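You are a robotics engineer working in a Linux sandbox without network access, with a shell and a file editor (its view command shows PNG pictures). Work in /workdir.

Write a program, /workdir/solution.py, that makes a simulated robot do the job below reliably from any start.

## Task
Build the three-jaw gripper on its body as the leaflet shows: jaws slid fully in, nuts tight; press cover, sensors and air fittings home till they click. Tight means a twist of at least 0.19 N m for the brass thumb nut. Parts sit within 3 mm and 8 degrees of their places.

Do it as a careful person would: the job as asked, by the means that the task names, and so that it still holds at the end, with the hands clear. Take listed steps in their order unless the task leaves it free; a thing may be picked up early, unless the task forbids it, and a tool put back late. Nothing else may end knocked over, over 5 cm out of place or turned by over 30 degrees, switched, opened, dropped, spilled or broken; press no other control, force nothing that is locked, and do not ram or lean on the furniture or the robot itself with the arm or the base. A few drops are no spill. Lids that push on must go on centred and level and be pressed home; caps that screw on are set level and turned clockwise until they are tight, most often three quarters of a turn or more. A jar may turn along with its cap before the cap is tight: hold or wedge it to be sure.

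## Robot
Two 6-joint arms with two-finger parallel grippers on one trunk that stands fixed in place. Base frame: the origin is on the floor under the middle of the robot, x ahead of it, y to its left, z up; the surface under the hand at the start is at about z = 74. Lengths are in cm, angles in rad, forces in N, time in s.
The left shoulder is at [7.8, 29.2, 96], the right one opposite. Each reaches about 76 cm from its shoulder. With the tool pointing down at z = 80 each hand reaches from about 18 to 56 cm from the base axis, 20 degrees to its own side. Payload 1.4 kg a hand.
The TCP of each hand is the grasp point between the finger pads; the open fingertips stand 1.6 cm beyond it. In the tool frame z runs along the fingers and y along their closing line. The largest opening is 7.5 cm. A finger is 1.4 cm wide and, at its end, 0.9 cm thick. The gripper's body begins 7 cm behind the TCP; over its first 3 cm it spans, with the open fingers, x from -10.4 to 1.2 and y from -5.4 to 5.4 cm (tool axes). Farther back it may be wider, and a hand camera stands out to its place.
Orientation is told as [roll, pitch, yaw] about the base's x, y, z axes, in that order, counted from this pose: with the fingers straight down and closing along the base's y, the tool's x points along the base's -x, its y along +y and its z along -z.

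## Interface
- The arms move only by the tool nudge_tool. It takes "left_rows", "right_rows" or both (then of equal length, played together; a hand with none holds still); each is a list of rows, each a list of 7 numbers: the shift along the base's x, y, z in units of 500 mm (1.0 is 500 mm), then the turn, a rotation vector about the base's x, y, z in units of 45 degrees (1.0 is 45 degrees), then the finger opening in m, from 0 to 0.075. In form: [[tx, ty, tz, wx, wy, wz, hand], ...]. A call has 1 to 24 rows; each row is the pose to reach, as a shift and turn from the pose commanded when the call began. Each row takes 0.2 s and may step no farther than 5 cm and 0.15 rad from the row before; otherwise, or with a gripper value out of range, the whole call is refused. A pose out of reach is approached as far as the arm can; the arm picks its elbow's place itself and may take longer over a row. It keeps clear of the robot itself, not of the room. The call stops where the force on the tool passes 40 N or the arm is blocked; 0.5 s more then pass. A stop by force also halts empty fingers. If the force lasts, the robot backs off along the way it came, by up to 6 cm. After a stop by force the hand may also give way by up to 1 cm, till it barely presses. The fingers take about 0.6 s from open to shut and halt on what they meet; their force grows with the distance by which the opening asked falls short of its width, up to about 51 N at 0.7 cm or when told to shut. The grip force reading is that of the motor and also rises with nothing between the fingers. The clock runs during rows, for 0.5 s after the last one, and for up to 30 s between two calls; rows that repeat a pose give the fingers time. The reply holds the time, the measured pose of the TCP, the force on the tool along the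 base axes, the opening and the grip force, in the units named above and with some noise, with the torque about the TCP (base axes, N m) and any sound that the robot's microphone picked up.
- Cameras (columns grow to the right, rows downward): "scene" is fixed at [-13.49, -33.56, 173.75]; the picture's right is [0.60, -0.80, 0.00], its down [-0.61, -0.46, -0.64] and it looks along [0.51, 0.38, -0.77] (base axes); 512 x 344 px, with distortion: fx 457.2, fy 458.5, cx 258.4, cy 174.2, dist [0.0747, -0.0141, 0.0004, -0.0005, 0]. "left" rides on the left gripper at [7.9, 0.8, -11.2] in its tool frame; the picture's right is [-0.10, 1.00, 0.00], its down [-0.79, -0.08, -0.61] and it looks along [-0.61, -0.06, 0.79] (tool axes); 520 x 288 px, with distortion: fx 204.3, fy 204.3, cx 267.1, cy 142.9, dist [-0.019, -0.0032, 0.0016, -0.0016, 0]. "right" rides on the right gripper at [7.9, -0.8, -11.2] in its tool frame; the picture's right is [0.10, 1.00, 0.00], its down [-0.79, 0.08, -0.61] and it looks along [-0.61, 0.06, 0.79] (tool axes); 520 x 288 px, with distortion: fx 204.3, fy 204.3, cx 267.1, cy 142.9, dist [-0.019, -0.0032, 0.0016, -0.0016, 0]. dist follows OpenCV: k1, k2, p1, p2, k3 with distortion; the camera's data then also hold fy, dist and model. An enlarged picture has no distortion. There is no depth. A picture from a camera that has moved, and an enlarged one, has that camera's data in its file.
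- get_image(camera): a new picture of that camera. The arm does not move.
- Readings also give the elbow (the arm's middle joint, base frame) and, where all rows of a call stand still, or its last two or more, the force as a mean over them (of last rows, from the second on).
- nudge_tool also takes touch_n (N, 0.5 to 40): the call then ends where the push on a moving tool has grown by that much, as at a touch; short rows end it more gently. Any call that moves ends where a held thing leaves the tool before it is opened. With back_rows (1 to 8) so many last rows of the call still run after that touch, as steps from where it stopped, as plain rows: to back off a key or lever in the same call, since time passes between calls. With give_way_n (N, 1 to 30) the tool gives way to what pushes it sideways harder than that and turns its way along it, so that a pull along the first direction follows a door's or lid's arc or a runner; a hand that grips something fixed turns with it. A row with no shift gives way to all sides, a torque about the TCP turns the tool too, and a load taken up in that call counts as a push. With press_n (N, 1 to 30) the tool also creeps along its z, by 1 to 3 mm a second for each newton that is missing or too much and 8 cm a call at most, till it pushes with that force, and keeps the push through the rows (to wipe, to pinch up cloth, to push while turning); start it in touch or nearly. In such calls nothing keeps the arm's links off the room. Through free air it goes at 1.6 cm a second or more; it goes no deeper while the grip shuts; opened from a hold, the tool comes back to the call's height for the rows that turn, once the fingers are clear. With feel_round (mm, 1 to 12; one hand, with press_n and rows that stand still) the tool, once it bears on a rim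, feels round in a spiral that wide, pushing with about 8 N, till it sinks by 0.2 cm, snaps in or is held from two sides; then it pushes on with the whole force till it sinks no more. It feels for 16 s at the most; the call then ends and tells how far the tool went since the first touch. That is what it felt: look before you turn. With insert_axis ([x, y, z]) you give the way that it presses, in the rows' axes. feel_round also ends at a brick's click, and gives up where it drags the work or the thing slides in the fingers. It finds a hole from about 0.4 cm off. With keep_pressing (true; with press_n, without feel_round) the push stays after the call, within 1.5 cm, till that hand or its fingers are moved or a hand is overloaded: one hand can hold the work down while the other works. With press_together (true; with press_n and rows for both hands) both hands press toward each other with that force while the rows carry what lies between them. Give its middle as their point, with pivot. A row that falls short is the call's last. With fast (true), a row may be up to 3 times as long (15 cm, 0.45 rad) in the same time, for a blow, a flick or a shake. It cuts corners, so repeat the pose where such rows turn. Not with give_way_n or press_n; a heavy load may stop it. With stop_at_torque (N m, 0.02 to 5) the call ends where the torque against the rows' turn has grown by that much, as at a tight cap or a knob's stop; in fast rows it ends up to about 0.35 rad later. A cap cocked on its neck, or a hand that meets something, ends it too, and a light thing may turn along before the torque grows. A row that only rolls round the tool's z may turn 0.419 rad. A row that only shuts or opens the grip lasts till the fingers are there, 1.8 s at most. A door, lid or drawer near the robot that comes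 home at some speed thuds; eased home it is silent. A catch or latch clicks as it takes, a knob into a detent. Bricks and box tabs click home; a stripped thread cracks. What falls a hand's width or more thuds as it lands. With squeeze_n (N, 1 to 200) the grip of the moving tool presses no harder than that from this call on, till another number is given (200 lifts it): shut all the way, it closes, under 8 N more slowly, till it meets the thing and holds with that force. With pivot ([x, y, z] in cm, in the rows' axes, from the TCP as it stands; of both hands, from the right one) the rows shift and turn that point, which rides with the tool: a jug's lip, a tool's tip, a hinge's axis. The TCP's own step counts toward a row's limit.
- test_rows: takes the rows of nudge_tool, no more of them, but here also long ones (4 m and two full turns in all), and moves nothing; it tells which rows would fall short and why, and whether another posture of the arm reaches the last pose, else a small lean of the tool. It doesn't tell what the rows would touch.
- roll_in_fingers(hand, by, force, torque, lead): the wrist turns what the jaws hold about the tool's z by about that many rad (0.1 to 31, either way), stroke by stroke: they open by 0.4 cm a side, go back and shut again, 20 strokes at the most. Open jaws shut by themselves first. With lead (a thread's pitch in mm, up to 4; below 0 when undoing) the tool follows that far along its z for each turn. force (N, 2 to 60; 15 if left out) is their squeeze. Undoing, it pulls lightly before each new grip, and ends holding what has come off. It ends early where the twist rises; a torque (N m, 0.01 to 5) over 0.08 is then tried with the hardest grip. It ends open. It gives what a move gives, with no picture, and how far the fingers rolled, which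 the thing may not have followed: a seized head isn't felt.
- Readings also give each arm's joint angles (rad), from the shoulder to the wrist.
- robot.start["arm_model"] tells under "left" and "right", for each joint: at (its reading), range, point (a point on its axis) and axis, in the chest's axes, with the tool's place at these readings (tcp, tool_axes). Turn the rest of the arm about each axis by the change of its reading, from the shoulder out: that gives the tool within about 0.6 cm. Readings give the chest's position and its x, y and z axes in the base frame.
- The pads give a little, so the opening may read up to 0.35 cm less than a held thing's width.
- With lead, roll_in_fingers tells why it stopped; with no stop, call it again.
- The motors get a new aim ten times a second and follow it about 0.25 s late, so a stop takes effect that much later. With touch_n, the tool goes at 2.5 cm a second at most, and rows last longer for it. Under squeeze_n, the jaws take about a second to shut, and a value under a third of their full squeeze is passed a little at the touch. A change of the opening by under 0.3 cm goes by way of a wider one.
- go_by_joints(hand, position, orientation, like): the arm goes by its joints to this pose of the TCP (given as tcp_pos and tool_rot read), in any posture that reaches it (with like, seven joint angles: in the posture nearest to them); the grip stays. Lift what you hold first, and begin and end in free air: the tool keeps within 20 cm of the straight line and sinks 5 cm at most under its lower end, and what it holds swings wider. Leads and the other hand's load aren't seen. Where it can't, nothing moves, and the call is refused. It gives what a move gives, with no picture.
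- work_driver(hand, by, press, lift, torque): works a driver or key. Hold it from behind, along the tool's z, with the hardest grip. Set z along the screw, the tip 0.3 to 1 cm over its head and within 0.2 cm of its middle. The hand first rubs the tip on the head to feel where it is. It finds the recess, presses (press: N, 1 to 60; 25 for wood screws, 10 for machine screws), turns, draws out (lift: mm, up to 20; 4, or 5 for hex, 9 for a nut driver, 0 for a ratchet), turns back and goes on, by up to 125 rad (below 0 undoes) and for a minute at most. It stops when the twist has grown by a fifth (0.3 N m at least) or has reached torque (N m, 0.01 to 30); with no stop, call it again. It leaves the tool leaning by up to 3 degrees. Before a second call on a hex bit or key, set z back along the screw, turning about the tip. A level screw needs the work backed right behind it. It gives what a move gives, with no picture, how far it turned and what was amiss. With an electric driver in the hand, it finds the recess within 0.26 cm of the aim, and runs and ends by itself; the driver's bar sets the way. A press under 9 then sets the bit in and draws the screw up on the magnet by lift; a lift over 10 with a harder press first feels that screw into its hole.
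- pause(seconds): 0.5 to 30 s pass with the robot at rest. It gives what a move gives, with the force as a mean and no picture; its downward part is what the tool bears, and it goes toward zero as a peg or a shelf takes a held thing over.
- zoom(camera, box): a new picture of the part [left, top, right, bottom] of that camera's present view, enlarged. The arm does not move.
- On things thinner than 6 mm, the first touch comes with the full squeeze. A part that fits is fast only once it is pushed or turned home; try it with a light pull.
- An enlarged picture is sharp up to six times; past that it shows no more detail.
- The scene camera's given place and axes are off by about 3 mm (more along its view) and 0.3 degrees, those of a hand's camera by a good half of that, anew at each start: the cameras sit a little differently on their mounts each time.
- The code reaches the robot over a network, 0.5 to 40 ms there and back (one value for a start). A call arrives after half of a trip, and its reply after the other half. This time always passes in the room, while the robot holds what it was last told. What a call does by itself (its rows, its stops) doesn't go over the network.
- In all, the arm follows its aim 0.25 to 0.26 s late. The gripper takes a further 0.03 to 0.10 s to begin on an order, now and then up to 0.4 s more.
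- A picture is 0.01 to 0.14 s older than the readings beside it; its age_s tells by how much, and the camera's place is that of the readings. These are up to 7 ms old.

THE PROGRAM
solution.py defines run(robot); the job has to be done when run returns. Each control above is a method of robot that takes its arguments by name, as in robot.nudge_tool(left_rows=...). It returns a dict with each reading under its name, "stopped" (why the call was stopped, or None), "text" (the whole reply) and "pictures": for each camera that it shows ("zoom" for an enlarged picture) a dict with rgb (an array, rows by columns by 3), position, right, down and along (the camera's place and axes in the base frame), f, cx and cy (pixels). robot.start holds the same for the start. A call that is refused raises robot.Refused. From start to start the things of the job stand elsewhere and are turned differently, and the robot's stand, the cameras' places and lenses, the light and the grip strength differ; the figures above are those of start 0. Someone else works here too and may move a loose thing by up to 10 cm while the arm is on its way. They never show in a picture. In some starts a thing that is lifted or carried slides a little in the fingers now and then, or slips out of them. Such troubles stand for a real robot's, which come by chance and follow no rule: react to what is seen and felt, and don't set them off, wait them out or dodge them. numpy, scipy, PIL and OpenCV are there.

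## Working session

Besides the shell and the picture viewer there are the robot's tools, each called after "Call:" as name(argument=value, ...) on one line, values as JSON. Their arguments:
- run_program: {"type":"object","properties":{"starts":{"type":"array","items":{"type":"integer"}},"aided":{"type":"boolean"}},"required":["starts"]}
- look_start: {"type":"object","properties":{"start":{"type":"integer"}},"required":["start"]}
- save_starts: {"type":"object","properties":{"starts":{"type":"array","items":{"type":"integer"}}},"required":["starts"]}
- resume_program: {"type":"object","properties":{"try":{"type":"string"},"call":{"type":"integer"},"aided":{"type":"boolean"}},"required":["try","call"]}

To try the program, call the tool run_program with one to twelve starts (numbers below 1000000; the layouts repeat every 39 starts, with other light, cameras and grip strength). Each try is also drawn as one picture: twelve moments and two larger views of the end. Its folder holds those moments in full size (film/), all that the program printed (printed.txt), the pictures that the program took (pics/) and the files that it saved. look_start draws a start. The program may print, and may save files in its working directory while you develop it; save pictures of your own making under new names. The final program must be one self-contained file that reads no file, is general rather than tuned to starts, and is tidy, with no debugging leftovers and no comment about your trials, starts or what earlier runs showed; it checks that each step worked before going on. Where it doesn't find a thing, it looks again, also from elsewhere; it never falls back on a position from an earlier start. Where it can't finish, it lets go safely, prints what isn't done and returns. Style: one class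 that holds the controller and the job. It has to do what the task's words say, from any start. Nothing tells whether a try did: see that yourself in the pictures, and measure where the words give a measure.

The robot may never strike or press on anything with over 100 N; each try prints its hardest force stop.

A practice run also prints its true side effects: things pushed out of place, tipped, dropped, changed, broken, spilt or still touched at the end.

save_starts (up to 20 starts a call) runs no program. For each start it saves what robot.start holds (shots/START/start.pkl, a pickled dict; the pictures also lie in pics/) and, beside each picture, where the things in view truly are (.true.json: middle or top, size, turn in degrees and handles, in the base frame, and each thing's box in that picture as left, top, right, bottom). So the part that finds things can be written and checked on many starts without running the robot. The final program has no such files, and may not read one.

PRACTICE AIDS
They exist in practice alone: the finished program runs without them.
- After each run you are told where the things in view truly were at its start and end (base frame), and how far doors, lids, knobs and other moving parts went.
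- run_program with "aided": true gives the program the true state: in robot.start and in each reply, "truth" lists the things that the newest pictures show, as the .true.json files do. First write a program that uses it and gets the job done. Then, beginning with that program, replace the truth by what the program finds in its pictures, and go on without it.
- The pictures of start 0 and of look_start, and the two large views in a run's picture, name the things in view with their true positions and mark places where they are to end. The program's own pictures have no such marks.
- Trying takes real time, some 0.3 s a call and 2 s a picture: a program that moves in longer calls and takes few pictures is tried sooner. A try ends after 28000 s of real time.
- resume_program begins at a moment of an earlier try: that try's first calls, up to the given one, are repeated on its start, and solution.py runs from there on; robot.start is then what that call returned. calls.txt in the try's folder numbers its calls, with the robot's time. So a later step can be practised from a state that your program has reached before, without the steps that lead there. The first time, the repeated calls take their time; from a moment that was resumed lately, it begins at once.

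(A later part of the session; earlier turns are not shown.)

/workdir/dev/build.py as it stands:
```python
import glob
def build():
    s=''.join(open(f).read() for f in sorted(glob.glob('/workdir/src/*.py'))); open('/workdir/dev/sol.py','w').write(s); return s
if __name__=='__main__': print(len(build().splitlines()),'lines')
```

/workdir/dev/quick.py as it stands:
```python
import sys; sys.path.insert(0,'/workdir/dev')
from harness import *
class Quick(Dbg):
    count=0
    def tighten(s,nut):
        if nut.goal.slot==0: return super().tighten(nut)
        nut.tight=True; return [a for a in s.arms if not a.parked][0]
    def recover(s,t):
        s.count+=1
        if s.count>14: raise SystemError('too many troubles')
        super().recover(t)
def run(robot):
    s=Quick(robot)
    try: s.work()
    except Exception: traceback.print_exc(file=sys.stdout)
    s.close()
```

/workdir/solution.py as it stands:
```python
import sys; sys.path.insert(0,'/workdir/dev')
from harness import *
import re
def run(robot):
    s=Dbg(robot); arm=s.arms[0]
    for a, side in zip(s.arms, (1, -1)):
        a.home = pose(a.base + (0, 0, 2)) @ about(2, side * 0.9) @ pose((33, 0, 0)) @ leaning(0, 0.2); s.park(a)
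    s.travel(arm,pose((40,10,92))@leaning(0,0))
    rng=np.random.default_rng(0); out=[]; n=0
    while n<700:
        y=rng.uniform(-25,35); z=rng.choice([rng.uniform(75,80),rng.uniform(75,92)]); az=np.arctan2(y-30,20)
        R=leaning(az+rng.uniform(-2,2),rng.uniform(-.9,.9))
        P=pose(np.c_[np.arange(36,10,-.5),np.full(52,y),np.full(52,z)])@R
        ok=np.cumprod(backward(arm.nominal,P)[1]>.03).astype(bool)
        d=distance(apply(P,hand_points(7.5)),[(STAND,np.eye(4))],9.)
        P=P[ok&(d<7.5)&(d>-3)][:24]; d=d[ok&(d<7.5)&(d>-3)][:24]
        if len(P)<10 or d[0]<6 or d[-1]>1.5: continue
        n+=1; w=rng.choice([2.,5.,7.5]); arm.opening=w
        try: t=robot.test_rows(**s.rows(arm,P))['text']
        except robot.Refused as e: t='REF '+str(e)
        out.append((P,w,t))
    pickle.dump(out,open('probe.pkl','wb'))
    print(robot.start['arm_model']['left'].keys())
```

```bash
cd /workdir; ls shots/16/pics; python3 - <<'EOF'
import cv2,numpy as np,glob
ims=[cv2.resize(cv2.imread(glob.glob(f'shots/{n}/pics/*scene.png')[0]),None,fx=1.8,fy=1.8,interpolation=cv2.INTER_CUBIC) for n in (16,21,14,32)]
cv2.imwrite('tmp/m.png',np.vstack([np.hstack(ims[:2]),np.hstack(ims[2:])]))
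EOF
```

```text
000_left.json
000_left.png
000_left.true.json
000_right.json
000_right.png
000_right.true.json
000_scene.json
000_scene.png
000_scene.true.json
```

View /workdir/tmp/m.png

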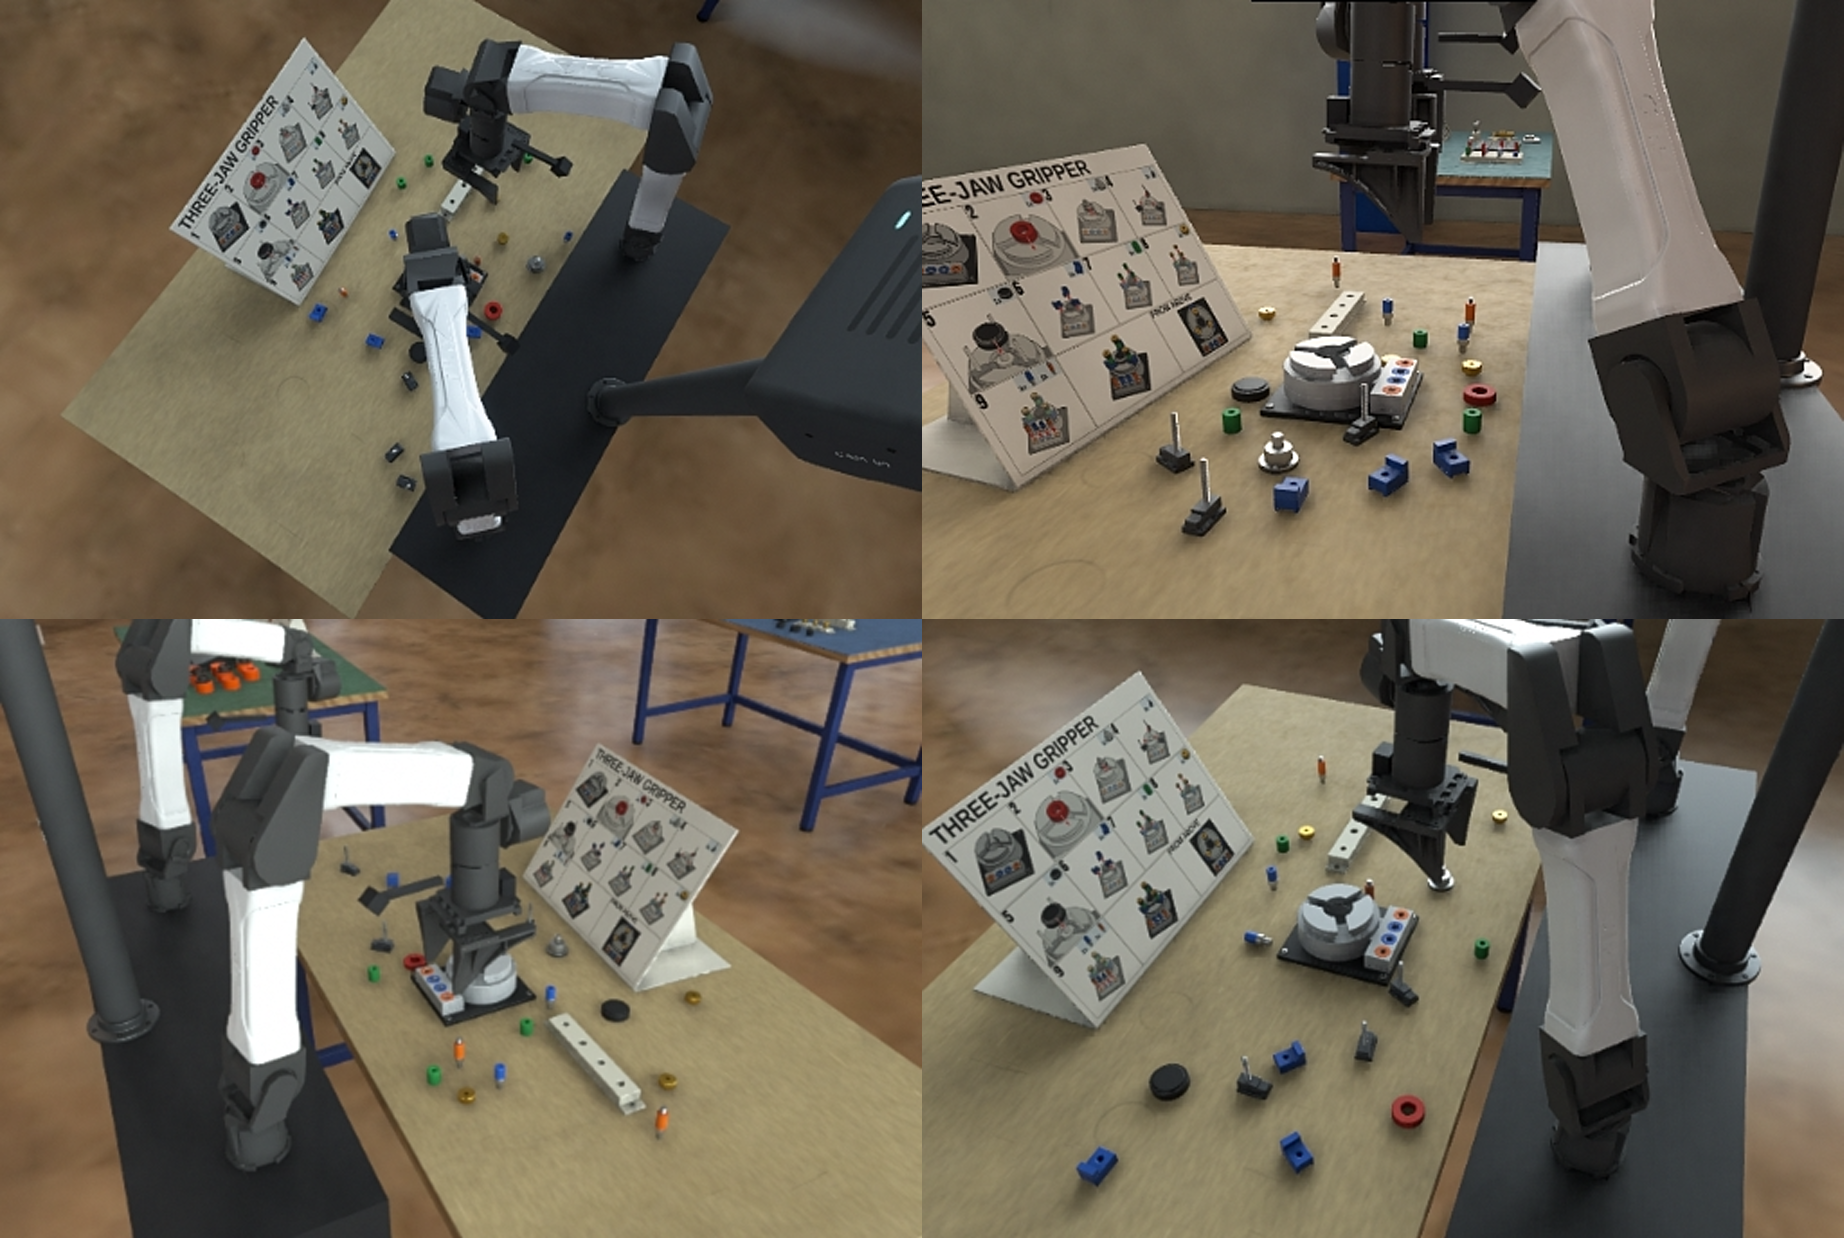

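```bash
cd /workdir; python3 dev/build.py; cp dev/quick.py solution.py; df -h . | tail -1; free -g | head -2
```

```text
1885 lines
/dev/vda        252G  3.0G   79G   4% /
               total        used        free      shared  buff/cache   available
Mem:               3           0           3           0           0           3
```

Call:
run_program(starts=[46,52,65,66,74,77,71,55,60,49,44,75])

```text
start 46: the program ran to its end; ended at 1282 s after 1006 calls; force stops 0; side effects: none; picture: runs/036_start46/film.png
truly, at the start (base frame, cm): red buffer ring middle [23.0, 51.6, 74.6], turned -132.0 degrees; steel piston middle [20.3, 39.1, 75.7], turned 28.0 degrees; dark steel jaw middle [37.1, 25.7, 76.9], turned 31.0 degrees; blue stepped block middle [26.4, 41.8, 75.1], turned -79.0 degrees; green grip sleeve middle [26.7, 13.4, 75.1], turned 143.0 degrees; dark steel jaw middle [19.9, 17.8, 76.9], turned -46.0 degrees; blue stepped block middle [32.7, 36.9, 75.1], turned -103.0 degrees; green grip sleeve middle [27.2, -10.8, 75.1], turned 24.0 degrees; dark steel jaw middle [53.7, 40.8, 76.9], turned 10.0 degrees; blue stepped block middle [38.9, 48.8, 75.1], turned 154.0 degrees; green grip sleeve middle [39.5, -25.4, 75.1], turned -50.0 degrees; black round cover middle [28.4, 22.4, 74.7], turned 144.0 degrees; brass thumb nut middle [51.4, -27.3, 74.7], turned 133.0 degrees; brass thumb nut middle [35.7, -16.3, 74.7], turned -117.0 degrees; brass thumb nut middle [49.5, 3.6, 74.7], turned -91.0 degrees; orange sensor middle [47.0, 4.4, 74.7], turned 22.0 degrees
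truly, at the end (base frame, cm): dark steel jaw middle [37.3, 7.1, 81.1], turned -120.0 degrees; blue stepped block middle [43.4, 10.0, 80.8], turned 1.0 degrees; green grip sleeve middle [37.0, 13.4, 82.2], turned -156.0 degrees; blue stepped block middle [36.8, 6.2, 80.8], turned -119.0 degrees; green grip sleeve middle [42.9, 10.0, 82.2], turned 91.0 degrees; dark steel jaw middle [42.2, 10.0, 81.1], turned -1.0 degrees; blue stepped block middle [36.8, 13.8, 80.8], turned 118.0 degrees; green grip sleeve middle [37.0, 6.6, 82.2], turned -90.0 degrees; black round cover middle [39.0, 10.0, 80.4], turned 64.0 degrees; brass thumb nut middle [37.0, 6.6, 84.6], turned -73.0 degrees; brass thumb nut middle [42.9, 10.0, 84.0], turned -153.0 degrees; orange sensor middle [46.9, 4.2, 74.7], turned 21.0 degrees; orange sensor middle [31.0, 6.1, 78.6], turned 104.0 degrees; blue air fitting middle [31.0, 11.3, 77.9], turned -138.0 degrees; blue air fitting middle [31.0, 8.7, 77.9], turned 117.0 degrees; leaflet middle [68.6, 0.2, 87.3], turned -109.0 degrees
Trouble: the left hand does not get to its place.
Trouble: the left hand does not get to its place.
Trouble: the sensor cannot be gripped as planned.
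Trouble: no sensor is found that can be gripped.
Trouble: the sensor cannot be gripped as planned.
Trouble: no sensor is found that can be gripped.
Trouble: the sensor cannot be gripped as planned.
Trouble: no sensor is found that can be gripped.
Trouble: the sensor cannot be gripped as planned.
Trouble: no sensor is found that can be gripped.
Trouble: no sensor is found that can be gripped.
Trouble: no sensor is found that can be gripped.
Trouble: no sensor is found that can be gripped.
Trouble: no sensor is found that can be gripped.
Traceback (most recent call last):
  File "/workdir/dev/sol.py", line 1850, in do_step
    arm = self.fetch([goal for goal in goals if not goal.done], troubles)
  File "/workdir/dev/sol.py", line 1795, in fetch
    return self.deliver([part for part in self.loose if part.kind is kind], goals)
           ~~~~~~~~~~~~^^^^^^^^^^^^^^^^^^^^^^^^^^^^^^^^^^^^^^^^^^^^^^^^^^^^^^^^^^^
  File "/workdir/dev/sol.py", line 1783, in deliver
    plan = self.take(plan)
  File "/workdir/dev/sol.py", line 1305, in take
    plan = self.approach(plan)
  File "/workdir/dev/sol.py", line 1257, in approach
    raise Trouble(f"the {kind.name} cannot be gripped as planned")
sol.Trouble: the sensor cannot be gripped as planned

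During handling of the above exception, another exception occurred:

Traceback (most recent call last):
  File "solution.py", line 14, in run
    try: s.work()
         ~~~~~~^^
  File "/workdir/dev/sol.py", line 1867, in work
    self.do_step(goals)
    ~~~~~~~~~~~~^^^^^^^
  File "/workdir/dev/sol.py", line 1853, in do_step
    self.recover(trouble)
    ~~~~~~~~~~~~^^^^^^^^^
  File "solution.py", line 10, in recover
    if s.count>14: raise SystemError('too many troubles')
                   ^^^^^^^^^^^^^^^^^^^^^^^^^^^^^^^^^^^^^^
SystemError: too many troubles
real 2265 cpu 202

start 52: the program ran to its end; ended at 1908 s after 1416 calls; force stops 3, the hardest at 40 N; side effects: none; picture: runs/036_start52/film.png
truly, at the start (base frame, cm): red buffer ring middle [38.4, 28.4, 74.6], turned 75.0 degrees; steel piston middle [49.9, -11.1, 75.7], turned 6.0 degrees; dark steel jaw middle [40.3, 39.8, 76.9], turned -157.0 degrees; blue stepped block middle [50.2, 26.2, 75.1], turned 138.0 degrees; green grip sleeve middle [35.1, -21.7, 75.1], turned 95.0 degrees; dark steel jaw middle [56.5, 18.9, 76.9], turned 136.0 degrees; blue stepped block middle [54.4, 33.8, 75.1], turned 92.0 degrees; green grip sleeve middle [50.3, -20.0, 75.1], turned -25.0 degrees; dark steel jaw middle [65.6, 5.6, 76.9], turned 134.0 degrees; blue stepped block middle [63.6, 36.2, 75.1], turned -164.0 degrees; green grip sleeve middle [50.5, -26.6, 75.1], turned -158.0 degrees; black round cover middle [38.6, 12.9, 74.7], turned 64.0 degrees; brass thumb nut middle [35.3, -37.0, 74.7], turned 55.0 degrees; brass thumb nut middle [54.6, -19.9, 74.7], turned 91.0 degrees; brass thumb nut middle [36.0, -10.0, 74.7], turned -34.0 degrees; orange sensor middle [40.8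, -10.6, 76.7], turned -60.0 degrees
truly, at the end (base frame, cm): dark steel jaw middle [52.4, -2.8, 81.1], turned -121.0 degrees; blue stepped block middle [51.8, -3.8, 80.8], turned -120.0 degrees; green grip sleeve middle [52.0, 3.4, 82.2], turned 100.0 degrees; dark steel jaw middle [52.3, 2.9, 81.1], turned 119.0 degrees; blue stepped block middle [51.8, 3.9, 80.8], turned 120.0 degrees; green grip sleeve middle [58.0, -0.1, 82.2], turned 8.0 degrees; blue stepped block middle [58.4, -0.1, 80.8], turned -1.0 degrees; green grip sleeve middle [52.1, -3.4, 82.2], turned -157.0 degrees; black round cover middle [54.0, 0.0, 80.4], turned 86.0 degrees; brass thumb nut middle [58.0, 0.0, 84.0], turned 161.0 degrees; brass thumb nut middle [52.0, -3.4, 84.6], turned 69.0 degrees; brass thumb nut middle [52.0, 3.5, 84.6], turned -112.0 degrees; orange sensor middle [46.0, -3.9, 78.6], turned -38.0 degrees; orange sensor middle [46.0, 3.9, 78.6], turned 104.0 degrees; blue air fitting middle [46.0, 1.3, 77.9], turned 1.0 degrees; blue air fitting middle [46.0, -1.3, 77.9], turned 41.0 degrees
Trouble: the jaw is not recognised in the fingers.
Trouble: the right arm was stopped: stopped in row 2 (right hand): the force on the tool passed its limit at 40 N (the readings are from after the stop); the commanded pose is now the measured one.
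Trouble: the left hand does not get to its place.
Trouble: the left arm was stopped: stopped in row 3 (left hand): the force on the tool passed its limit at 40 N (the readings are from after the stop); the commanded pose is now the measured one.
Trouble: the block cannot be gripped as planned.
Trouble: the block is held so that it cannot be put in.
Trouble: the body is not seen well.
The gripper is built.
real 2842 cpu 259

start 65: the program ran to its end; ended at 1771 s after 1325 calls; force stops 0; side effects: none; picture: runs/036_start65/film.png
truly, at the start (base frame, cm): red buffer ring middle [54.0, 12.4, 74.6], turned -142.0 degrees; steel piston middle [45.6, 8.4, 75.7], turned -61.0 degrees; dark steel jaw middle [52.3, 4.3, 76.9], turned -14.0 degrees; blue stepped block middle [67.9, 4.4, 75.1], turned -40.0 degrees; green grip sleeve middle [41.5, -34.0, 75.1], turned 175.0 degrees; dark steel jaw middle [43.1, 16.9, 76.9], turned -120.0 degrees; blue stepped block middle [55.0, 33.7, 75.1], turned -133.0 degrees; green grip sleeve middle [50.5, -44.4, 75.1], turned -86.0 degrees; dark steel jaw middle [68.2, -4.0, 76.9], turned 157.0 degrees; blue stepped block middle [37.4, 19.3, 75.1], turned 126.0 degrees; green grip sleeve middle [44.6, -41.6, 75.1], turned 66.0 degrees; black round cover middle [37.3, -8.5, 74.7], turned -102.0 degrees; brass thumb nut middle [44.7, -30.0, 74.7], turned -172.0 degrees; brass thumb nut middle [66.2, -21.3, 74.7], turned 104.0 degrees; brass thumb nut middle [71.3, -25.5, 74.7], turned -175.0 degrees; orange sensor middle [37.9, -35.8, 76.7], turned -116.0 degrees
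truly, at the end (base frame, cm): dark steel jaw middle [52.4, -12.9, 81.1], turned -120.0 degrees; blue stepped block middle [58.5, -10.0, 80.8], turned -1.0 degrees; green grip sleeve middle [57.9, -10.0, 82.2], turned -96.0 degrees; dark steel jaw middle [52.3, -7.1, 81.1], turned 119.0 degrees; blue stepped block middle [51.8, -13.8, 80.8], turned -122.0 degrees; green grip sleeve middle [52.0, -6.5, 82.2], turned -14.0 degrees; dark steel jaw middle [57.2, -10.0, 81.1], turned 0.0 degrees; blue stepped block middle [51.8, -6.1, 80.8], turned 118.0 degrees; green grip sleeve middle [52.0, -13.4, 82.2], turned 57.0 degrees; black round cover middle [53.9, -10.0, 80.4], turned -91.0 degrees; brass thumb nut middle [52.0, -13.4, 84.6], turned 70.0 degrees; brass thumb nut middle [52.0, -6.5, 84.6], turned 90.0 degrees; brass thumb nut middle [57.9, -10.0, 84.0], turned -153.0 degrees; orange sensor middle [46.0, -13.9, 78.6], turned 59.0 degrees; orange sensor middle [46.0, -6.1, 78.6], turned -135.0 degrees; blue air fitting middle [46.0, -8.7, 77.9], turned -83.0 degrees
Trouble: the jaw does not enter its slot.
Trouble: the jaw does not enter its slot.
Trouble: the jaw is held so that it cannot be put in.
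Trouble: the jaw is no longer where it was.
Trouble: the jaw is not recognised in the fingers.
Trouble: the jaw cannot be gripped as planned.
Trouble: the body is not seen well.
Trouble: the body is not seen well.
Trouble: the body is not seen well.
The gripper is built.
real 2653 cpu 236

start 66: the program ran to its end; ended at 1610 s after 1376 calls; force stops 0; side effects: none; picture: runs/036_start66/film.png
truly, at the start (base frame, cm): red buffer ring middle [30.3, 10.5, 74.6], turned -172.0 degrees; steel piston middle [20.1, -2.1, 75.7], turned -14.0 degrees; dark steel jaw middle [49.6, 10.4, 76.9], turned -28.0 degrees; blue stepped block middle [25.9, 27.0, 75.1], turned -76.0 degrees; green grip sleeve middle [25.9, -14.6, 75.1], turned 16.0 degrees; dark steel jaw middle [31.7, 20.8, 76.9], turned -113.0 degrees; blue stepped block middle [42.2, 21.7, 75.1], turned 110.0 degrees; green grip sleeve middle [25.4, -6.3, 75.1], turned 152.0 degrees; dark steel jaw middle [45.0, 30.8, 76.9], turned -46.0 degrees; blue stepped block middle [55.3, 30.7, 75.1], turned -167.0 degrees; green grip sleeve middle [31.9, -28.0, 75.1], turned 92.0 degrees; black round cover middle [41.2, 11.0, 74.7], turned -133.0 degrees; brass thumb nut middle [51.5, -0.4, 74.7], turned -61.0 degrees; brass thumb nut middle [38.3, -19.9, 74.7], turned -98.0 degrees; brass thumb nut middle [51.9, -20.1, 74.7], turned -147.0 degrees; orange sensor middle [33.3, 1.6, 77.5], turned 123.0 degrees
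truly, at the end (base frame, cm): dark steel jaw middle [42.2, -5.0, 81.1], turned -1.0 degrees; blue stepped block middle [36.8, -8.9, 80.8], turned -120.0 degrees; green grip sleeve middle [42.9, -5.0, 82.2], turned 61.0 degrees; dark steel jaw middle [37.4, -2.2, 81.1], turned 119.0 degrees; blue stepped block middle [43.4, -5.0, 80.8], turned 0.0 degrees; green grip sleeve middle [37.0, -1.6, 82.2], turned 176.0 degrees; dark steel jaw middle [37.3, -7.9, 81.1], turned -121.0 degrees; blue stepped block middle [36.8, -1.2, 80.8], turned 119.0 degrees; green grip sleeve middle [37.0, -8.4, 82.2], turned 48.0 degrees; black round cover middle [39.0, -5.0, 80.4], turned -174.0 degrees; brass thumb nut middle [37.0, -1.6, 84.6], turned -123.0 degrees; brass thumb nut middle [42.9, -5.0, 84.0], turned 142.0 degrees; brass thumb nut middle [37.0, -8.5, 84.6], turned 121.0 degrees; orange sensor middle [33.3, 1.6, 77.5], turned 123.0 degrees; orange sensor middle [41.0, 1.6, 77.5], turned 131.0 degrees; blue air fitting middle [31.0, -6.3, 77.9], turned -31.0 degrees
Trouble: the piston is no longer where it was.
Trouble: the piston is no longer where it was.
Trouble: the piston is no longer where it was.
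Trouble: the piston is no longer where it was.
Trouble: the piston is no longer where it was.
Trouble: the robot's stand is in the way to the piston.
Trouble: the piston cannot be gripped as planned.
Trouble: the sensor is no longer where it was.
Trouble: the sensor is no longer where it was.
Trouble: the sensor is no longer where it was.
Trouble: the sensor is no longer where it was.
Trouble: the sensor is no longer where it was.
Trouble: the sensor is no longer where it was.
Trouble: the sensor is no longer where it was.
Traceback (most recent call last):
  File "/workdir/dev/sol.py", line 1850, in do_step
    arm = self.fetch([goal for goal in goals if not goal.done], troubles)
  File "/workdir/dev/sol.py", line 1795, in fetch
    return self.deliver([part for part in self.loose if part.kind is kind], goals)
           ~~~~~~~~~~~~^^^^^^^^^^^^^^^^^^^^^^^^^^^^^^^^^^^^^^^^^^^^^^^^^^^^^^^^^^^
  File "/workdir/dev/sol.py", line 1783, in deliver
    plan = self.take(plan)
  File "/workdir/dev/sol.py", line 1305, in take
    plan = self.approach(plan)
  File "/workdir/dev/sol.py", line 1254, in approach
    part = self.find_again(arm, plan.part, self.over(plan, 4.0))
  File "/workdir/dev/sol.py", line 1242, in find_again
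    raise Trouble(f"the {kind.name} is no longer where it was")
sol.Trouble: the sensor is no longer where it was

During handling of the above exception, another exception occurred:

Traceback (most recent call last):
  File "solution.py", line 14, in run
    try: s.work()
         ~~~~~~^^
  File "/workdir/dev/sol.py", line 1867, in work
    self.do_step(goals)
    ~~~~~~~~~~~~^^^^^^^
  File "/workdir/dev/sol.py", line 1853, in do_step
    self.recover(trouble)
    ~~~~~~~~~~~~^^^^^^^^^
  File "solution.py", line 10, in recover
    if s.count>14: raise SystemError('too many troubles')
                   ^^^^^^^^^^^^^^^^^^^^^^^^^^^^^^^^^^^^^^
SystemError: too many troubles
real 2805 cpu 319

start 74: the program ran to its end; ended at 734 s after 655 calls; force stops 0; side effects: none; picture: runs/036_start74/film.png
truly, at the start (base frame, cm): red buffer ring middle [27.2, 8.9, 74.6], turned -40.0 degrees; steel piston middle [43.7, 16.4, 75.7], turned -79.0 degrees; dark steel jaw middle [22.9, 16.2, 76.9], turned 91.0 degrees; blue stepped block middle [43.2, 35.6, 75.1], turned -145.0 degrees; green grip sleeve middle [24.1, -4.7, 75.1], turned -176.0 degrees; dark steel jaw middle [28.5, 35.2, 76.9], turned 87.0 degrees; blue stepped block middle [27.9, 44.0, 75.1], turned -81.0 degrees; green grip sleeve middle [30.7, -14.1, 75.1], turned -70.0 degrees; dark steel jaw middle [37.7, 23.1, 76.9], turned 124.0 degrees; blue stepped block middle [40.8, 29.4, 75.1], turned -27.0 degrees; green grip sleeve middle [54.5, 10.1, 75.1], turned -134.0 degrees; black round cover middle [51.9, 19.8, 74.7], turned -6.0 degrees; brass thumb nut middle [36.1, -20.6, 74.7], turned 13.0 degrees; brass thumb nut middle [51.6, -12.8, 74.7], turned -121.0 degrees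; brass thumb nut middle [62.2, -23.2, 74.7], turned 67.0 degrees; orange sensor middle [29.4, -5.1, 74.7], turned -9.0 degrees
truly, at the end (base frame, cm): dark steel jaw middle [42.2, 5.0, 81.1], turned 0.0 degrees; blue stepped block middle [36.8, 8.8, 80.8], turned 120.0 degrees; green grip sleeve middle [37.1, 8.4, 82.2], turned -145.0 degrees; dark steel jaw middle [37.4, 7.8, 81.1], turned 119.0 degrees; blue stepped block middle [36.8, 1.1, 80.8], turned -121.0 degrees; green grip sleeve middle [42.9, 5.0, 82.2], turned -12.0 degrees; dark steel jaw middle [37.4, 2.1, 81.1], turned -120.0 degrees; blue stepped block middle [43.4, 5.0, 80.8], turned 2.0 degrees; green grip sleeve middle [37.1, 1.6, 82.2], turned 149.0 degrees; black round cover middle [39.0, 5.0, 80.4], turned 4.0 degrees; brass thumb nut middle [30.2, 4.4, 77.9], turned -73.0 degrees; brass thumb nut middle [37.0, 1.5, 84.6], turned -159.0 degrees; brass thumb nut middle [37.0, 8.4, 84.6], turned 57.0 degrees; orange sensor middle [29.4, -5.1, 74.7], turned -9.0 degrees; orange sensor middle [28.3, -21.0, 76.7], turned 148.0 degrees; blue air fitting middle [20.6, 7.0, 76.0], turned -170.0 degrees
Trouble: the nut is not in its place.
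Trouble: no nut is found that can be gripped.
Trouble: no nut is found that can be gripped.
Trouble: no nut is found that can be gripped.
Trouble: no nut is found that can be gripped.
Trouble: no nut is found that can be gripped.
Trouble: no nut is found that can be gripped.
Trouble: no nut is found that can be gripped.
Trouble: no nut is found that can be gripped.
Trouble: no nut is found that can be gripped.
Trouble: no nut is found that can be gripped.
Trouble: no nut is found that can be gripped.
Trouble: no nut is found that can be gripped.
Trouble: no nut is found that can be gripped.
Traceback (most recent call last):
  File "/workdir/dev/sol.py", line 1850, in do_step
    arm = self.fetch([goal for goal in goals if not goal.done], troubles)
  File "/workdir/dev/sol.py", line 1795, in fetch
    return self.deliver([part for part in self.loose if part.kind is kind], goals)
           ~~~~~~~~~~~~^^^^^^^^^^^^^^^^^^^^^^^^^^^^^^^^^^^^^^^^^^^^^^^^^^^^^^^^^^^
  File "/workdir/dev/sol.py", line 1782, in deliver
    raise Trouble(f"no {kind.name} is found that can be gripped")
sol.Trouble: no nut is found that can be gripped

During handling of the above exception, another exception occurred:

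Traceback (most recent call last):
  File "solution.py", line 14, in run
    try: s.work()
         ~~~~~~^^
  File "/workdir/dev/sol.py", line 1867, in work
    self.do_step(goals)
    ~~~~~~~~~~~~^^^^^^^
  File "/workdir/dev/sol.py", line 1853, in do_step
    self.recover(trouble)
    ~~~~~~~~~~~~^^^^^^^^^
  File "solution.py", line 10, in recover
    if s.count>14: raise SystemError('too many troubles')
                   ^^^^^^^^^^^^^^^^^^^^^^^^^^^^^^^^^^^^^^
SystemError: too many troubles
real 1268 cpu 156

start 77: the program ran to its end; ended at 584 s after 622 calls; force stops 0; side effects: none; picture: runs/036_start77/film.png
truly, at the start (base frame, cm): red buffer ring middle [41.9, 16.5, 74.6], turned 119.0 degrees; steel piston middle [41.0, 9.7, 75.7], turned -63.0 degrees; dark steel jaw middle [30.8, -19.1, 76.9], turned 75.0 degrees; blue stepped block middle [28.7, -8.0, 75.1], turned -96.0 degrees; green grip sleeve middle [59.9, -12.0, 75.1], turned -66.0 degrees; dark steel jaw middle [25.8, 6.6, 76.9], turned 45.0 degrees; blue stepped block middle [31.1, 36.0, 75.1], turned -18.0 degrees; green grip sleeve middle [54.5, -14.6, 75.1], turned 63.0 degrees; dark steel jaw middle [28.4, 23.9, 76.9], turned 88.0 degrees; blue stepped block middle [34.3, 17.5, 75.1], turned 19.0 degrees; green grip sleeve middle [36.2, -16.2, 75.1], turned 97.0 degrees; black round cover middle [54.9, 6.6, 74.7], turned 70.0 degrees; brass thumb nut middle [45.9, -46.0, 74.7], turned -72.0 degrees; brass thumb nut middle [30.2, -34.5, 74.7], turned 86.0 degrees; brass thumb nut middle [39.4, -24.4, 74.7], turned -5.0 degrees; orange sensor middle [45.0, -34.7, 76.7], turned 36.0 degrees
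truly, at the end (base frame, cm): red buffer ring middle [44.0, -5.1, 76.8], turned 32.0 degrees; steel piston middle [38.9, 11.5, 75.4], turned -58.0 degrees; dark steel jaw middle [30.8, -19.1, 76.9], turned 75.0 degrees; blue stepped block middle [28.7, -8.0, 75.1], turned -96.0 degrees; green grip sleeve middle [59.9, -12.0, 75.1], turned -66.0 degrees; dark steel jaw middle [25.8, 6.6, 76.9], turned 45.0 degrees; blue stepped block middle [31.1, 36.0, 75.1], turned -18.0 degrees; green grip sleeve middle [54.5, -14.6, 75.1], turned 63.0 degrees; blue stepped block middle [34.3, 17.5, 75.1], turned 19.0 degrees; green grip sleeve middle [36.2, -16.2, 75.1], turned 97.0 degrees; black round cover middle [54.9, 6.6, 74.7], turned 70.0 degrees; brass thumb nut middle [45.9, -46.0, 74.7], turned -72.0 degrees; brass thumb nut middle [30.2, -34.5, 74.7], turned 86.0 degrees; brass thumb nut middle [39.4, -24.4, 74.7], turned -5.0 degrees; orange sensor middle [45.0, -34.7, 76.7], turned 36.0 degrees; orange sensor middle [55.4, -26.1, 74.7], turned -91.0 degrees
Trouble: the left arm was stopped: stopped in row 13 (left hand): the held thing left the tool; the commanded pose is now the measured one.
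Trouble: no piston is found that can be gripped.
Trouble: no piston is found that can be gripped.
Trouble: no piston is found that can be gripped.
Trouble: no piston is found that can be gripped.
Trouble: no piston is found that can be gripped.
Trouble: no piston is found that can be gripped.
Trouble: no piston is found that can be gripped.
Trouble: no piston is found that can be gripped.
Trouble: no piston is found that can be gripped.
Trouble: no piston is found that can be gripped.
Trouble: no piston is found that can be gripped.
Trouble: no piston is found that can be gripped.
Trouble: no piston is found that can be gripped.
Traceback (most recent call last):
  File "/workdir/dev/sol.py", line 1850, in do_step
    arm = self.fetch([goal for goal in goals if not goal.done], troubles)
  File "/workdir/dev/sol.py", line 1795, in fetch
    return self.deliver([part for part in self.loose if part.kind is kind], goals)
           ~~~~~~~~~~~~^^^^^^^^^^^^^^^^^^^^^^^^^^^^^^^^^^^^^^^^^^^^^^^^^^^^^^^^^^^
  File "/workdir/dev/sol.py", line 1782, in deliver
    raise Trouble(f"no {kind.name} is found that can be gripped")
sol.Trouble: no piston is found that can be gripped

During handling of the above exception, another exception occurred:

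Traceback (most recent call last):
  File "solution.py", line 14, in run
    try: s.work()
         ~~~~~~^^
  File "/workdir/dev/sol.py", line 1867, in work
    self.do_step(goals)
    ~~~~~~~~~~~~^^^^^^^
  File "/workdir/dev/sol.py", line 1853, in do_step
    self.recover(trouble)
    ~~~~~~~~~~~~^^^^^^^^^
  File "solution.py", line 10, in recover
    if s.count>14: raise SystemError('too many troubles')
                   ^^^^^^^^^^^^^^^^^^^^^^^^^^^^^^^^^^^^^^
SystemError: too many troubles
real 1187 cpu 217

start 71: the program ran to its end; ended at 1251 s after 979 calls; force stops 0; side effects: none; picture: runs/036_start71/film.png
truly, at the start (base frame, cm): red buffer ring middle [25.4, 25.1, 74.6], turned -82.0 degrees; steel piston middle [33.5, -15.8, 75.7], turned 113.0 degrees; dark steel jaw middle [33.3, 17.8, 76.9], turned 98.0 degrees; blue stepped block middle [41.4, 22.8, 75.1], turned -133.0 degrees; green grip sleeve middle [44.8, -36.9, 75.1], turned 117.0 degrees; dark steel jaw middle [43.8, 27.7, 76.9], turned 1.0 degrees; blue stepped block middle [55.0, 42.5, 75.1], turned 84.0 degrees; green grip sleeve middle [23.9, -3.1, 75.1], turned 91.0 degrees; dark steel jaw middle [31.6, 7.9, 76.9], turned -27.0 degrees; blue stepped block middle [35.2, 34.4, 75.1], turned -35.0 degrees; green grip sleeve middle [60.1, -15.8, 75.1], turned -113.0 degrees; black round cover middle [53.6, 30.4, 74.7], turned -117.0 degrees; brass thumb nut middle [28.8, -34.8, 74.7], turned 27.0 degrees; brass thumb nut middle [57.8, -20.1, 74.7], turned 5.0 degrees; brass thumb nut middle [37.5, -33.3, 74.7], turned 71.0 degrees; orange sensor middle [41.6, -6.1, 77.5], turned 5.0 degrees
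truly, at the end (base frame, cm): dark steel jaw middle [47.2, 0.0, 81.1], turned -1.0 degrees; blue stepped block middle [41.8, 3.8, 80.8], turned 119.0 degrees; green grip sleeve middle [42.0, -3.5, 82.2], turned 113.0 degrees; blue stepped block middle [48.4, 0.0, 80.8], turned -2.0 degrees; green grip sleeve middle [42.0, 3.4, 82.2], turned 122.0 degrees; dark steel jaw middle [42.3, -2.9, 81.1], turned -121.0 degrees; blue stepped block middle [41.7, -3.9, 80.8], turned -121.0 degrees; green grip sleeve middle [47.9, 0.0, 82.2], turned -152.0 degrees; black round cover middle [44.0, 0.0, 80.4], turned 127.0 degrees; brass thumb nut middle [47.9, 0.0, 84.0], turned 148.0 degrees; brass thumb nut middle [42.0, 3.4, 84.6], turned -16.0 degrees; brass thumb nut middle [42.0, -3.4, 84.6], turned -44.0 degrees; orange sensor middle [28.0, 2.0, 76.7], turned 69.0 degrees; orange sensor middle [61.5, -35.7, 76.7], turned -103.0 degrees; blue air fitting middle [54.2, 5.1, 74.8], turned 89.0 degrees; blue air fitting middle [36.0, 1.3, 77.9], turned 136.0 degrees
Trouble: no fitting is found that can be gripped.
Trouble: no fitting is found that can be gripped.
Trouble: no fitting is found that can be gripped.
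Trouble: no fitting is found that can be gripped.
Trouble: no fitting is found that can be gripped.
Trouble: no fitting is found that can be gripped.
Trouble: no fitting is found that can be gripped.
Trouble: no fitting is found that can be gripped.
Trouble: no fitting is found that can be gripped.
Trouble: no fitting is found that can be gripped.
Trouble: no fitting is found that can be gripped.
Trouble: no fitting is found that can be gripped.
Trouble: no fitting is found that can be gripped.
Trouble: no fitting is found that can be gripped.
Traceback (most recent call last):
  File "/workdir/dev/sol.py", line 1850, in do_step
    arm = self.fetch([goal for goal in goals if not goal.done], troubles)
  File "/workdir/dev/sol.py", line 1795, in fetch
    return self.deliver([part for part in self.loose if part.kind is kind], goals)
           ~~~~~~~~~~~~^^^^^^^^^^^^^^^^^^^^^^^^^^^^^^^^^^^^^^^^^^^^^^^^^^^^^^^^^^^
  File "/workdir/dev/sol.py", line 1782, in deliver
    raise Trouble(f"no {kind.name} is found that can be gripped")
sol.Trouble: no fitting is found that can be gripped

During handling of the above exception, another exception occurred:

Traceback (most recent call last):
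  File "solution.py", line 14, in run
    try: s.work()
         ~~~~~~^^
  File "/workdir/dev/sol.py", line 1867, in work
    self.do_step(goals)
    ~~~~~~~~~~~~^^^^^^^
  File "/workdir/dev/sol.py", line 1853, in do_step
    self.recover(trouble)
    ~~~~~~~~~~~~^^^^^^^^^
  File "solution.py", line 10, in recover
    if s.count>14: raise SystemError('too many troubles')
                   ^^^^^^^^^^^^^^^^^^^^^^^^^^^^^^^^^^^^^^
SystemError: too many troubles
real 2044 cpu 218

start 55: the program ran to its end; ended at 1455 s after 1105 calls; force stops 0; side effects: none; picture: runs/036_start55/film.png
truly, at the start (base frame, cm): red buffer ring middle [24.0, -5.6, 74.6], turned -126.0 degrees; steel piston middle [21.4, -19.7, 75.7], turned -66.0 degrees; dark steel jaw middle [20.1, 34.3, 76.9], turned -167.0 degrees; blue stepped block middle [42.0, 13.9, 75.1], turned -169.0 degrees; green grip sleeve middle [55.3, -27.7, 75.1], turned 151.0 degrees; dark steel jaw middle [30.9, 17.0, 76.9], turned -25.0 degrees; blue stepped block middle [55.9, 15.3, 75.1], turned 101.0 degrees; green grip sleeve middle [36.2, -40.8, 75.1], turned -19.0 degrees; dark steel jaw middle [25.5, 30.8, 76.9], turned -103.0 degrees; blue stepped block middle [25.1, 0.8, 75.1], turned -153.0 degrees; green grip sleeve middle [57.5, -19.6, 75.1], turned -88.0 degrees; black round cover middle [32.5, 10.8, 74.7], turned -72.0 degrees; brass thumb nut middle [30.8, -20.9, 74.7], turned 25.0 degrees; brass thumb nut middle [37.7, -28.0, 74.7], turned 156.0 degrees; brass thumb nut middle [47.4, -14.6, 74.7], turned -74.0 degrees; orange sensor middle [53.2, 8.9, 76.7], turned -141.0 degrees
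truly, at the end (base frame, cm): blue stepped block middle [36.8, -1.1, 80.8], turned 118.0 degrees; green grip sleeve middle [42.8, -5.0, 82.2], turned 150.0 degrees; dark steel jaw middle [37.3, -2.2, 81.1], turned 119.0 degrees; blue stepped block middle [36.7, -8.9, 80.8], turned -123.0 degrees; green grip sleeve middle [37.1, -8.4, 82.2], turned -29.0 degrees; blue stepped block middle [43.4, -5.1, 80.8], turned -2.0 degrees; green grip sleeve middle [37.0, -1.5, 82.2], turned -2.0 degrees; black round cover middle [38.9, -5.0, 80.4], turned -22.0 degrees; brass thumb nut middle [42.9, -5.0, 84.0], turned 107.0 degrees; brass thumb nut middle [37.0, -8.5, 84.6], turned -157.0 degrees; brass thumb nut middle [37.0, -1.6, 84.6], turned 180.0 degrees; orange sensor middle [31.0, -8.9, 78.6], turned 160.0 degrees; orange sensor middle [30.6, -14.2, 74.7], turned 126.0 degrees; blue air fitting middle [31.0, -3.7, 78.0], turned -120.0 degrees; blue air fitting middle [31.0, -6.3, 77.9], turned -22.0 degrees; leaflet middle [71.3, -4.0, 87.3], turned -86.0 degrees
Trouble: the jaw does not enter its slot.
Trouble: the block does not go in.
Trouble: no sensor is found that can be gripped.
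Trouble: no sensor is found that can be gripped.
Trouble: no sensor is found that can be gripped.
Trouble: no sensor is found that can be gripped.
Trouble: no sensor is found that can be gripped.
Trouble: no sensor is found that can be gripped.
Trouble: no sensor is found that can be gripped.
Trouble: no sensor is found that can be gripped.
Trouble: no sensor is found that can be gripped.
Trouble: no sensor is found that can be gripped.
Trouble: no sensor is found that can be gripped.
Trouble: no sensor is found that can be gripped.
Traceback (most recent call last):
  File "/workdir/dev/sol.py", line 1850, in do_step
    arm = self.fetch([goal for goal in goals if not goal.done], troubles)
  File "/workdir/dev/sol.py", line 1795, in fetch
    return self.deliver([part for part in self.loose if part.kind is kind], goals)
           ~~~~~~~~~~~~^^^^^^^^^^^^^^^^^^^^^^^^^^^^^^^^^^^^^^^^^^^^^^^^^^^^^^^^^^^
  File "/workdir/dev/sol.py", line 1782, in deliver
    raise Trouble(f"no {kind.name} is found that can be gripped")
sol.Trouble: no sensor is found that can be gripped

During handling of the above exception, another exception occurred:

Traceback (most recent call last):
  File "solution.py", line 14, in run
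    try: s.work()
         ~~~~~~^^
  File "/workdir/dev/sol.py", line 1867, in work
    self.do_step(goals)
    ~~~~~~~~~~~~^^^^^^^
  File "/workdir/dev/sol.py", line 1853, in do_step
    self.recover(trouble)
    ~~~~~~~~~~~~^^^^^^^^^
  File "solution.py", line 10, in recover
    if s.count>14: raise SystemError('too many troubles')
                   ^^^^^^^^^^^^^^^^^^^^^^^^^^^^^^^^^^^^^^
SystemError: too many troubles
real 2306 cpu 216

start 60: the program ran to its end; ended at 1309 s after 942 calls; force stops 0; side effects: none; picture: runs/036_start60/film.png
truly, at the start (base frame, cm): red buffer ring middle [21.6, -12.3, 74.6], turned 12.0 degrees; steel piston middle [39.9, 6.7, 75.7], turned -7.0 degrees; dark steel jaw middle [43.1, 17.1, 76.9], turned -97.0 degrees; blue stepped block middle [36.5, 12.5, 75.1], turned 91.0 degrees; green grip sleeve middle [47.3, 0.7, 75.1], turned -28.0 degrees; dark steel jaw middle [50.2, 8.4, 76.9], turned 148.0 degrees; blue stepped block middle [23.0, 3.7, 75.1], turned -51.0 degrees; green grip sleeve middle [21.8, -4.5, 75.1], turned 45.0 degrees; dark steel jaw middle [33.3, -0.6, 76.9], turned -115.0 degrees; blue stepped block middle [28.4, 8.1, 75.1], turned -117.0 degrees; green grip sleeve middle [31.4, -27.5, 75.1], turned 101.0 degrees; black round cover middle [48.7, -8.1, 74.7], turned -15.0 degrees; brass thumb nut middle [56.3, -33.9, 74.7], turned -152.0 degrees; brass thumb nut middle [23.4, -19.5, 74.7], turned -143.0 degrees; brass thumb nut middle [33.8, -19.1, 74.7], turned -115.0 degrees; orange sensor middle [50.1, -51.5, 76.7], turned -38.0 degrees
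truly, at the end (base frame, cm): blue stepped block middle [36.8, -6.2, 80.8], turned 120.0 degrees; green grip sleeve middle [42.9, -10.0, 82.2], turned -94.0 degrees; dark steel jaw middle [42.2, -10.0, 81.1], turned -1.0 degrees; blue stepped block middle [43.4, -10.0, 80.8], turned 0.0 degrees; green grip sleeve middle [37.0, -6.6, 82.2], turned -70.0 degrees; dark steel jaw middle [37.4, -7.2, 81.1], turned 119.0 degrees; blue stepped block middle [36.7, -13.9, 80.8], turned -121.0 degrees; green grip sleeve middle [37.0, -13.5, 82.2], turned -151.0 degrees; black round cover middle [39.0, -10.0, 80.4], turned 10.0 degrees; brass thumb nut middle [37.0, -6.6, 84.6], turned 171.0 degrees; brass thumb nut middle [42.9, -10.0, 84.0], turned 132.0 degrees; brass thumb nut middle [37.0, -13.5, 84.6], turned -36.0 degrees
Trouble: the jaw does not enter its slot.
Trouble: the jaw does not enter its slot.
The gripper is built.
real 2179 cpu 185

start 49: the program ran to its end; ended at 994 s after 802 calls; force stops 0; side effects: none; picture: runs/036_start49/film.png
truly, at the start (base frame, cm): red buffer ring middle [34.7, 22.3, 74.6], turned -161.0 degrees; steel piston middle [43.0, 11.3, 75.7], turned 155.0 degrees; dark steel jaw middle [35.4, 11.8, 76.9], turned 72.0 degrees; blue stepped block middle [47.4, 25.8, 75.1], turned -26.0 degrees; green grip sleeve middle [36.8, -23.6, 75.1], turned 7.0 degrees; dark steel jaw middle [49.7, 11.0, 76.9], turned -75.0 degrees; blue stepped block middle [55.8, 9.8, 75.1], turned 159.0 degrees; green grip sleeve middle [35.3, -6.8, 75.1], turned 29.0 degrees; dark steel jaw middle [72.0, 38.1, 76.9], turned -9.0 degrees; blue stepped block middle [65.1, 0.7, 75.1], turned 123.0 degrees; green grip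 sleeve middle [33.9, -43.0, 75.1], turned 65.0 degrees; black round cover middle [66.9, 19.4, 74.7], turned -167.0 degrees; brass thumb nut middle [69.1, -35.4, 74.7], turned 15.0 degrees; brass thumb nut middle [42.6, -38.7, 74.7], turned 123.0 degrees; brass thumb nut middle [51.4, -18.0, 74.7], turned 78.0 degrees; orange sensor middle [45.9, -29.5, 76.7], turned 133.0 degrees
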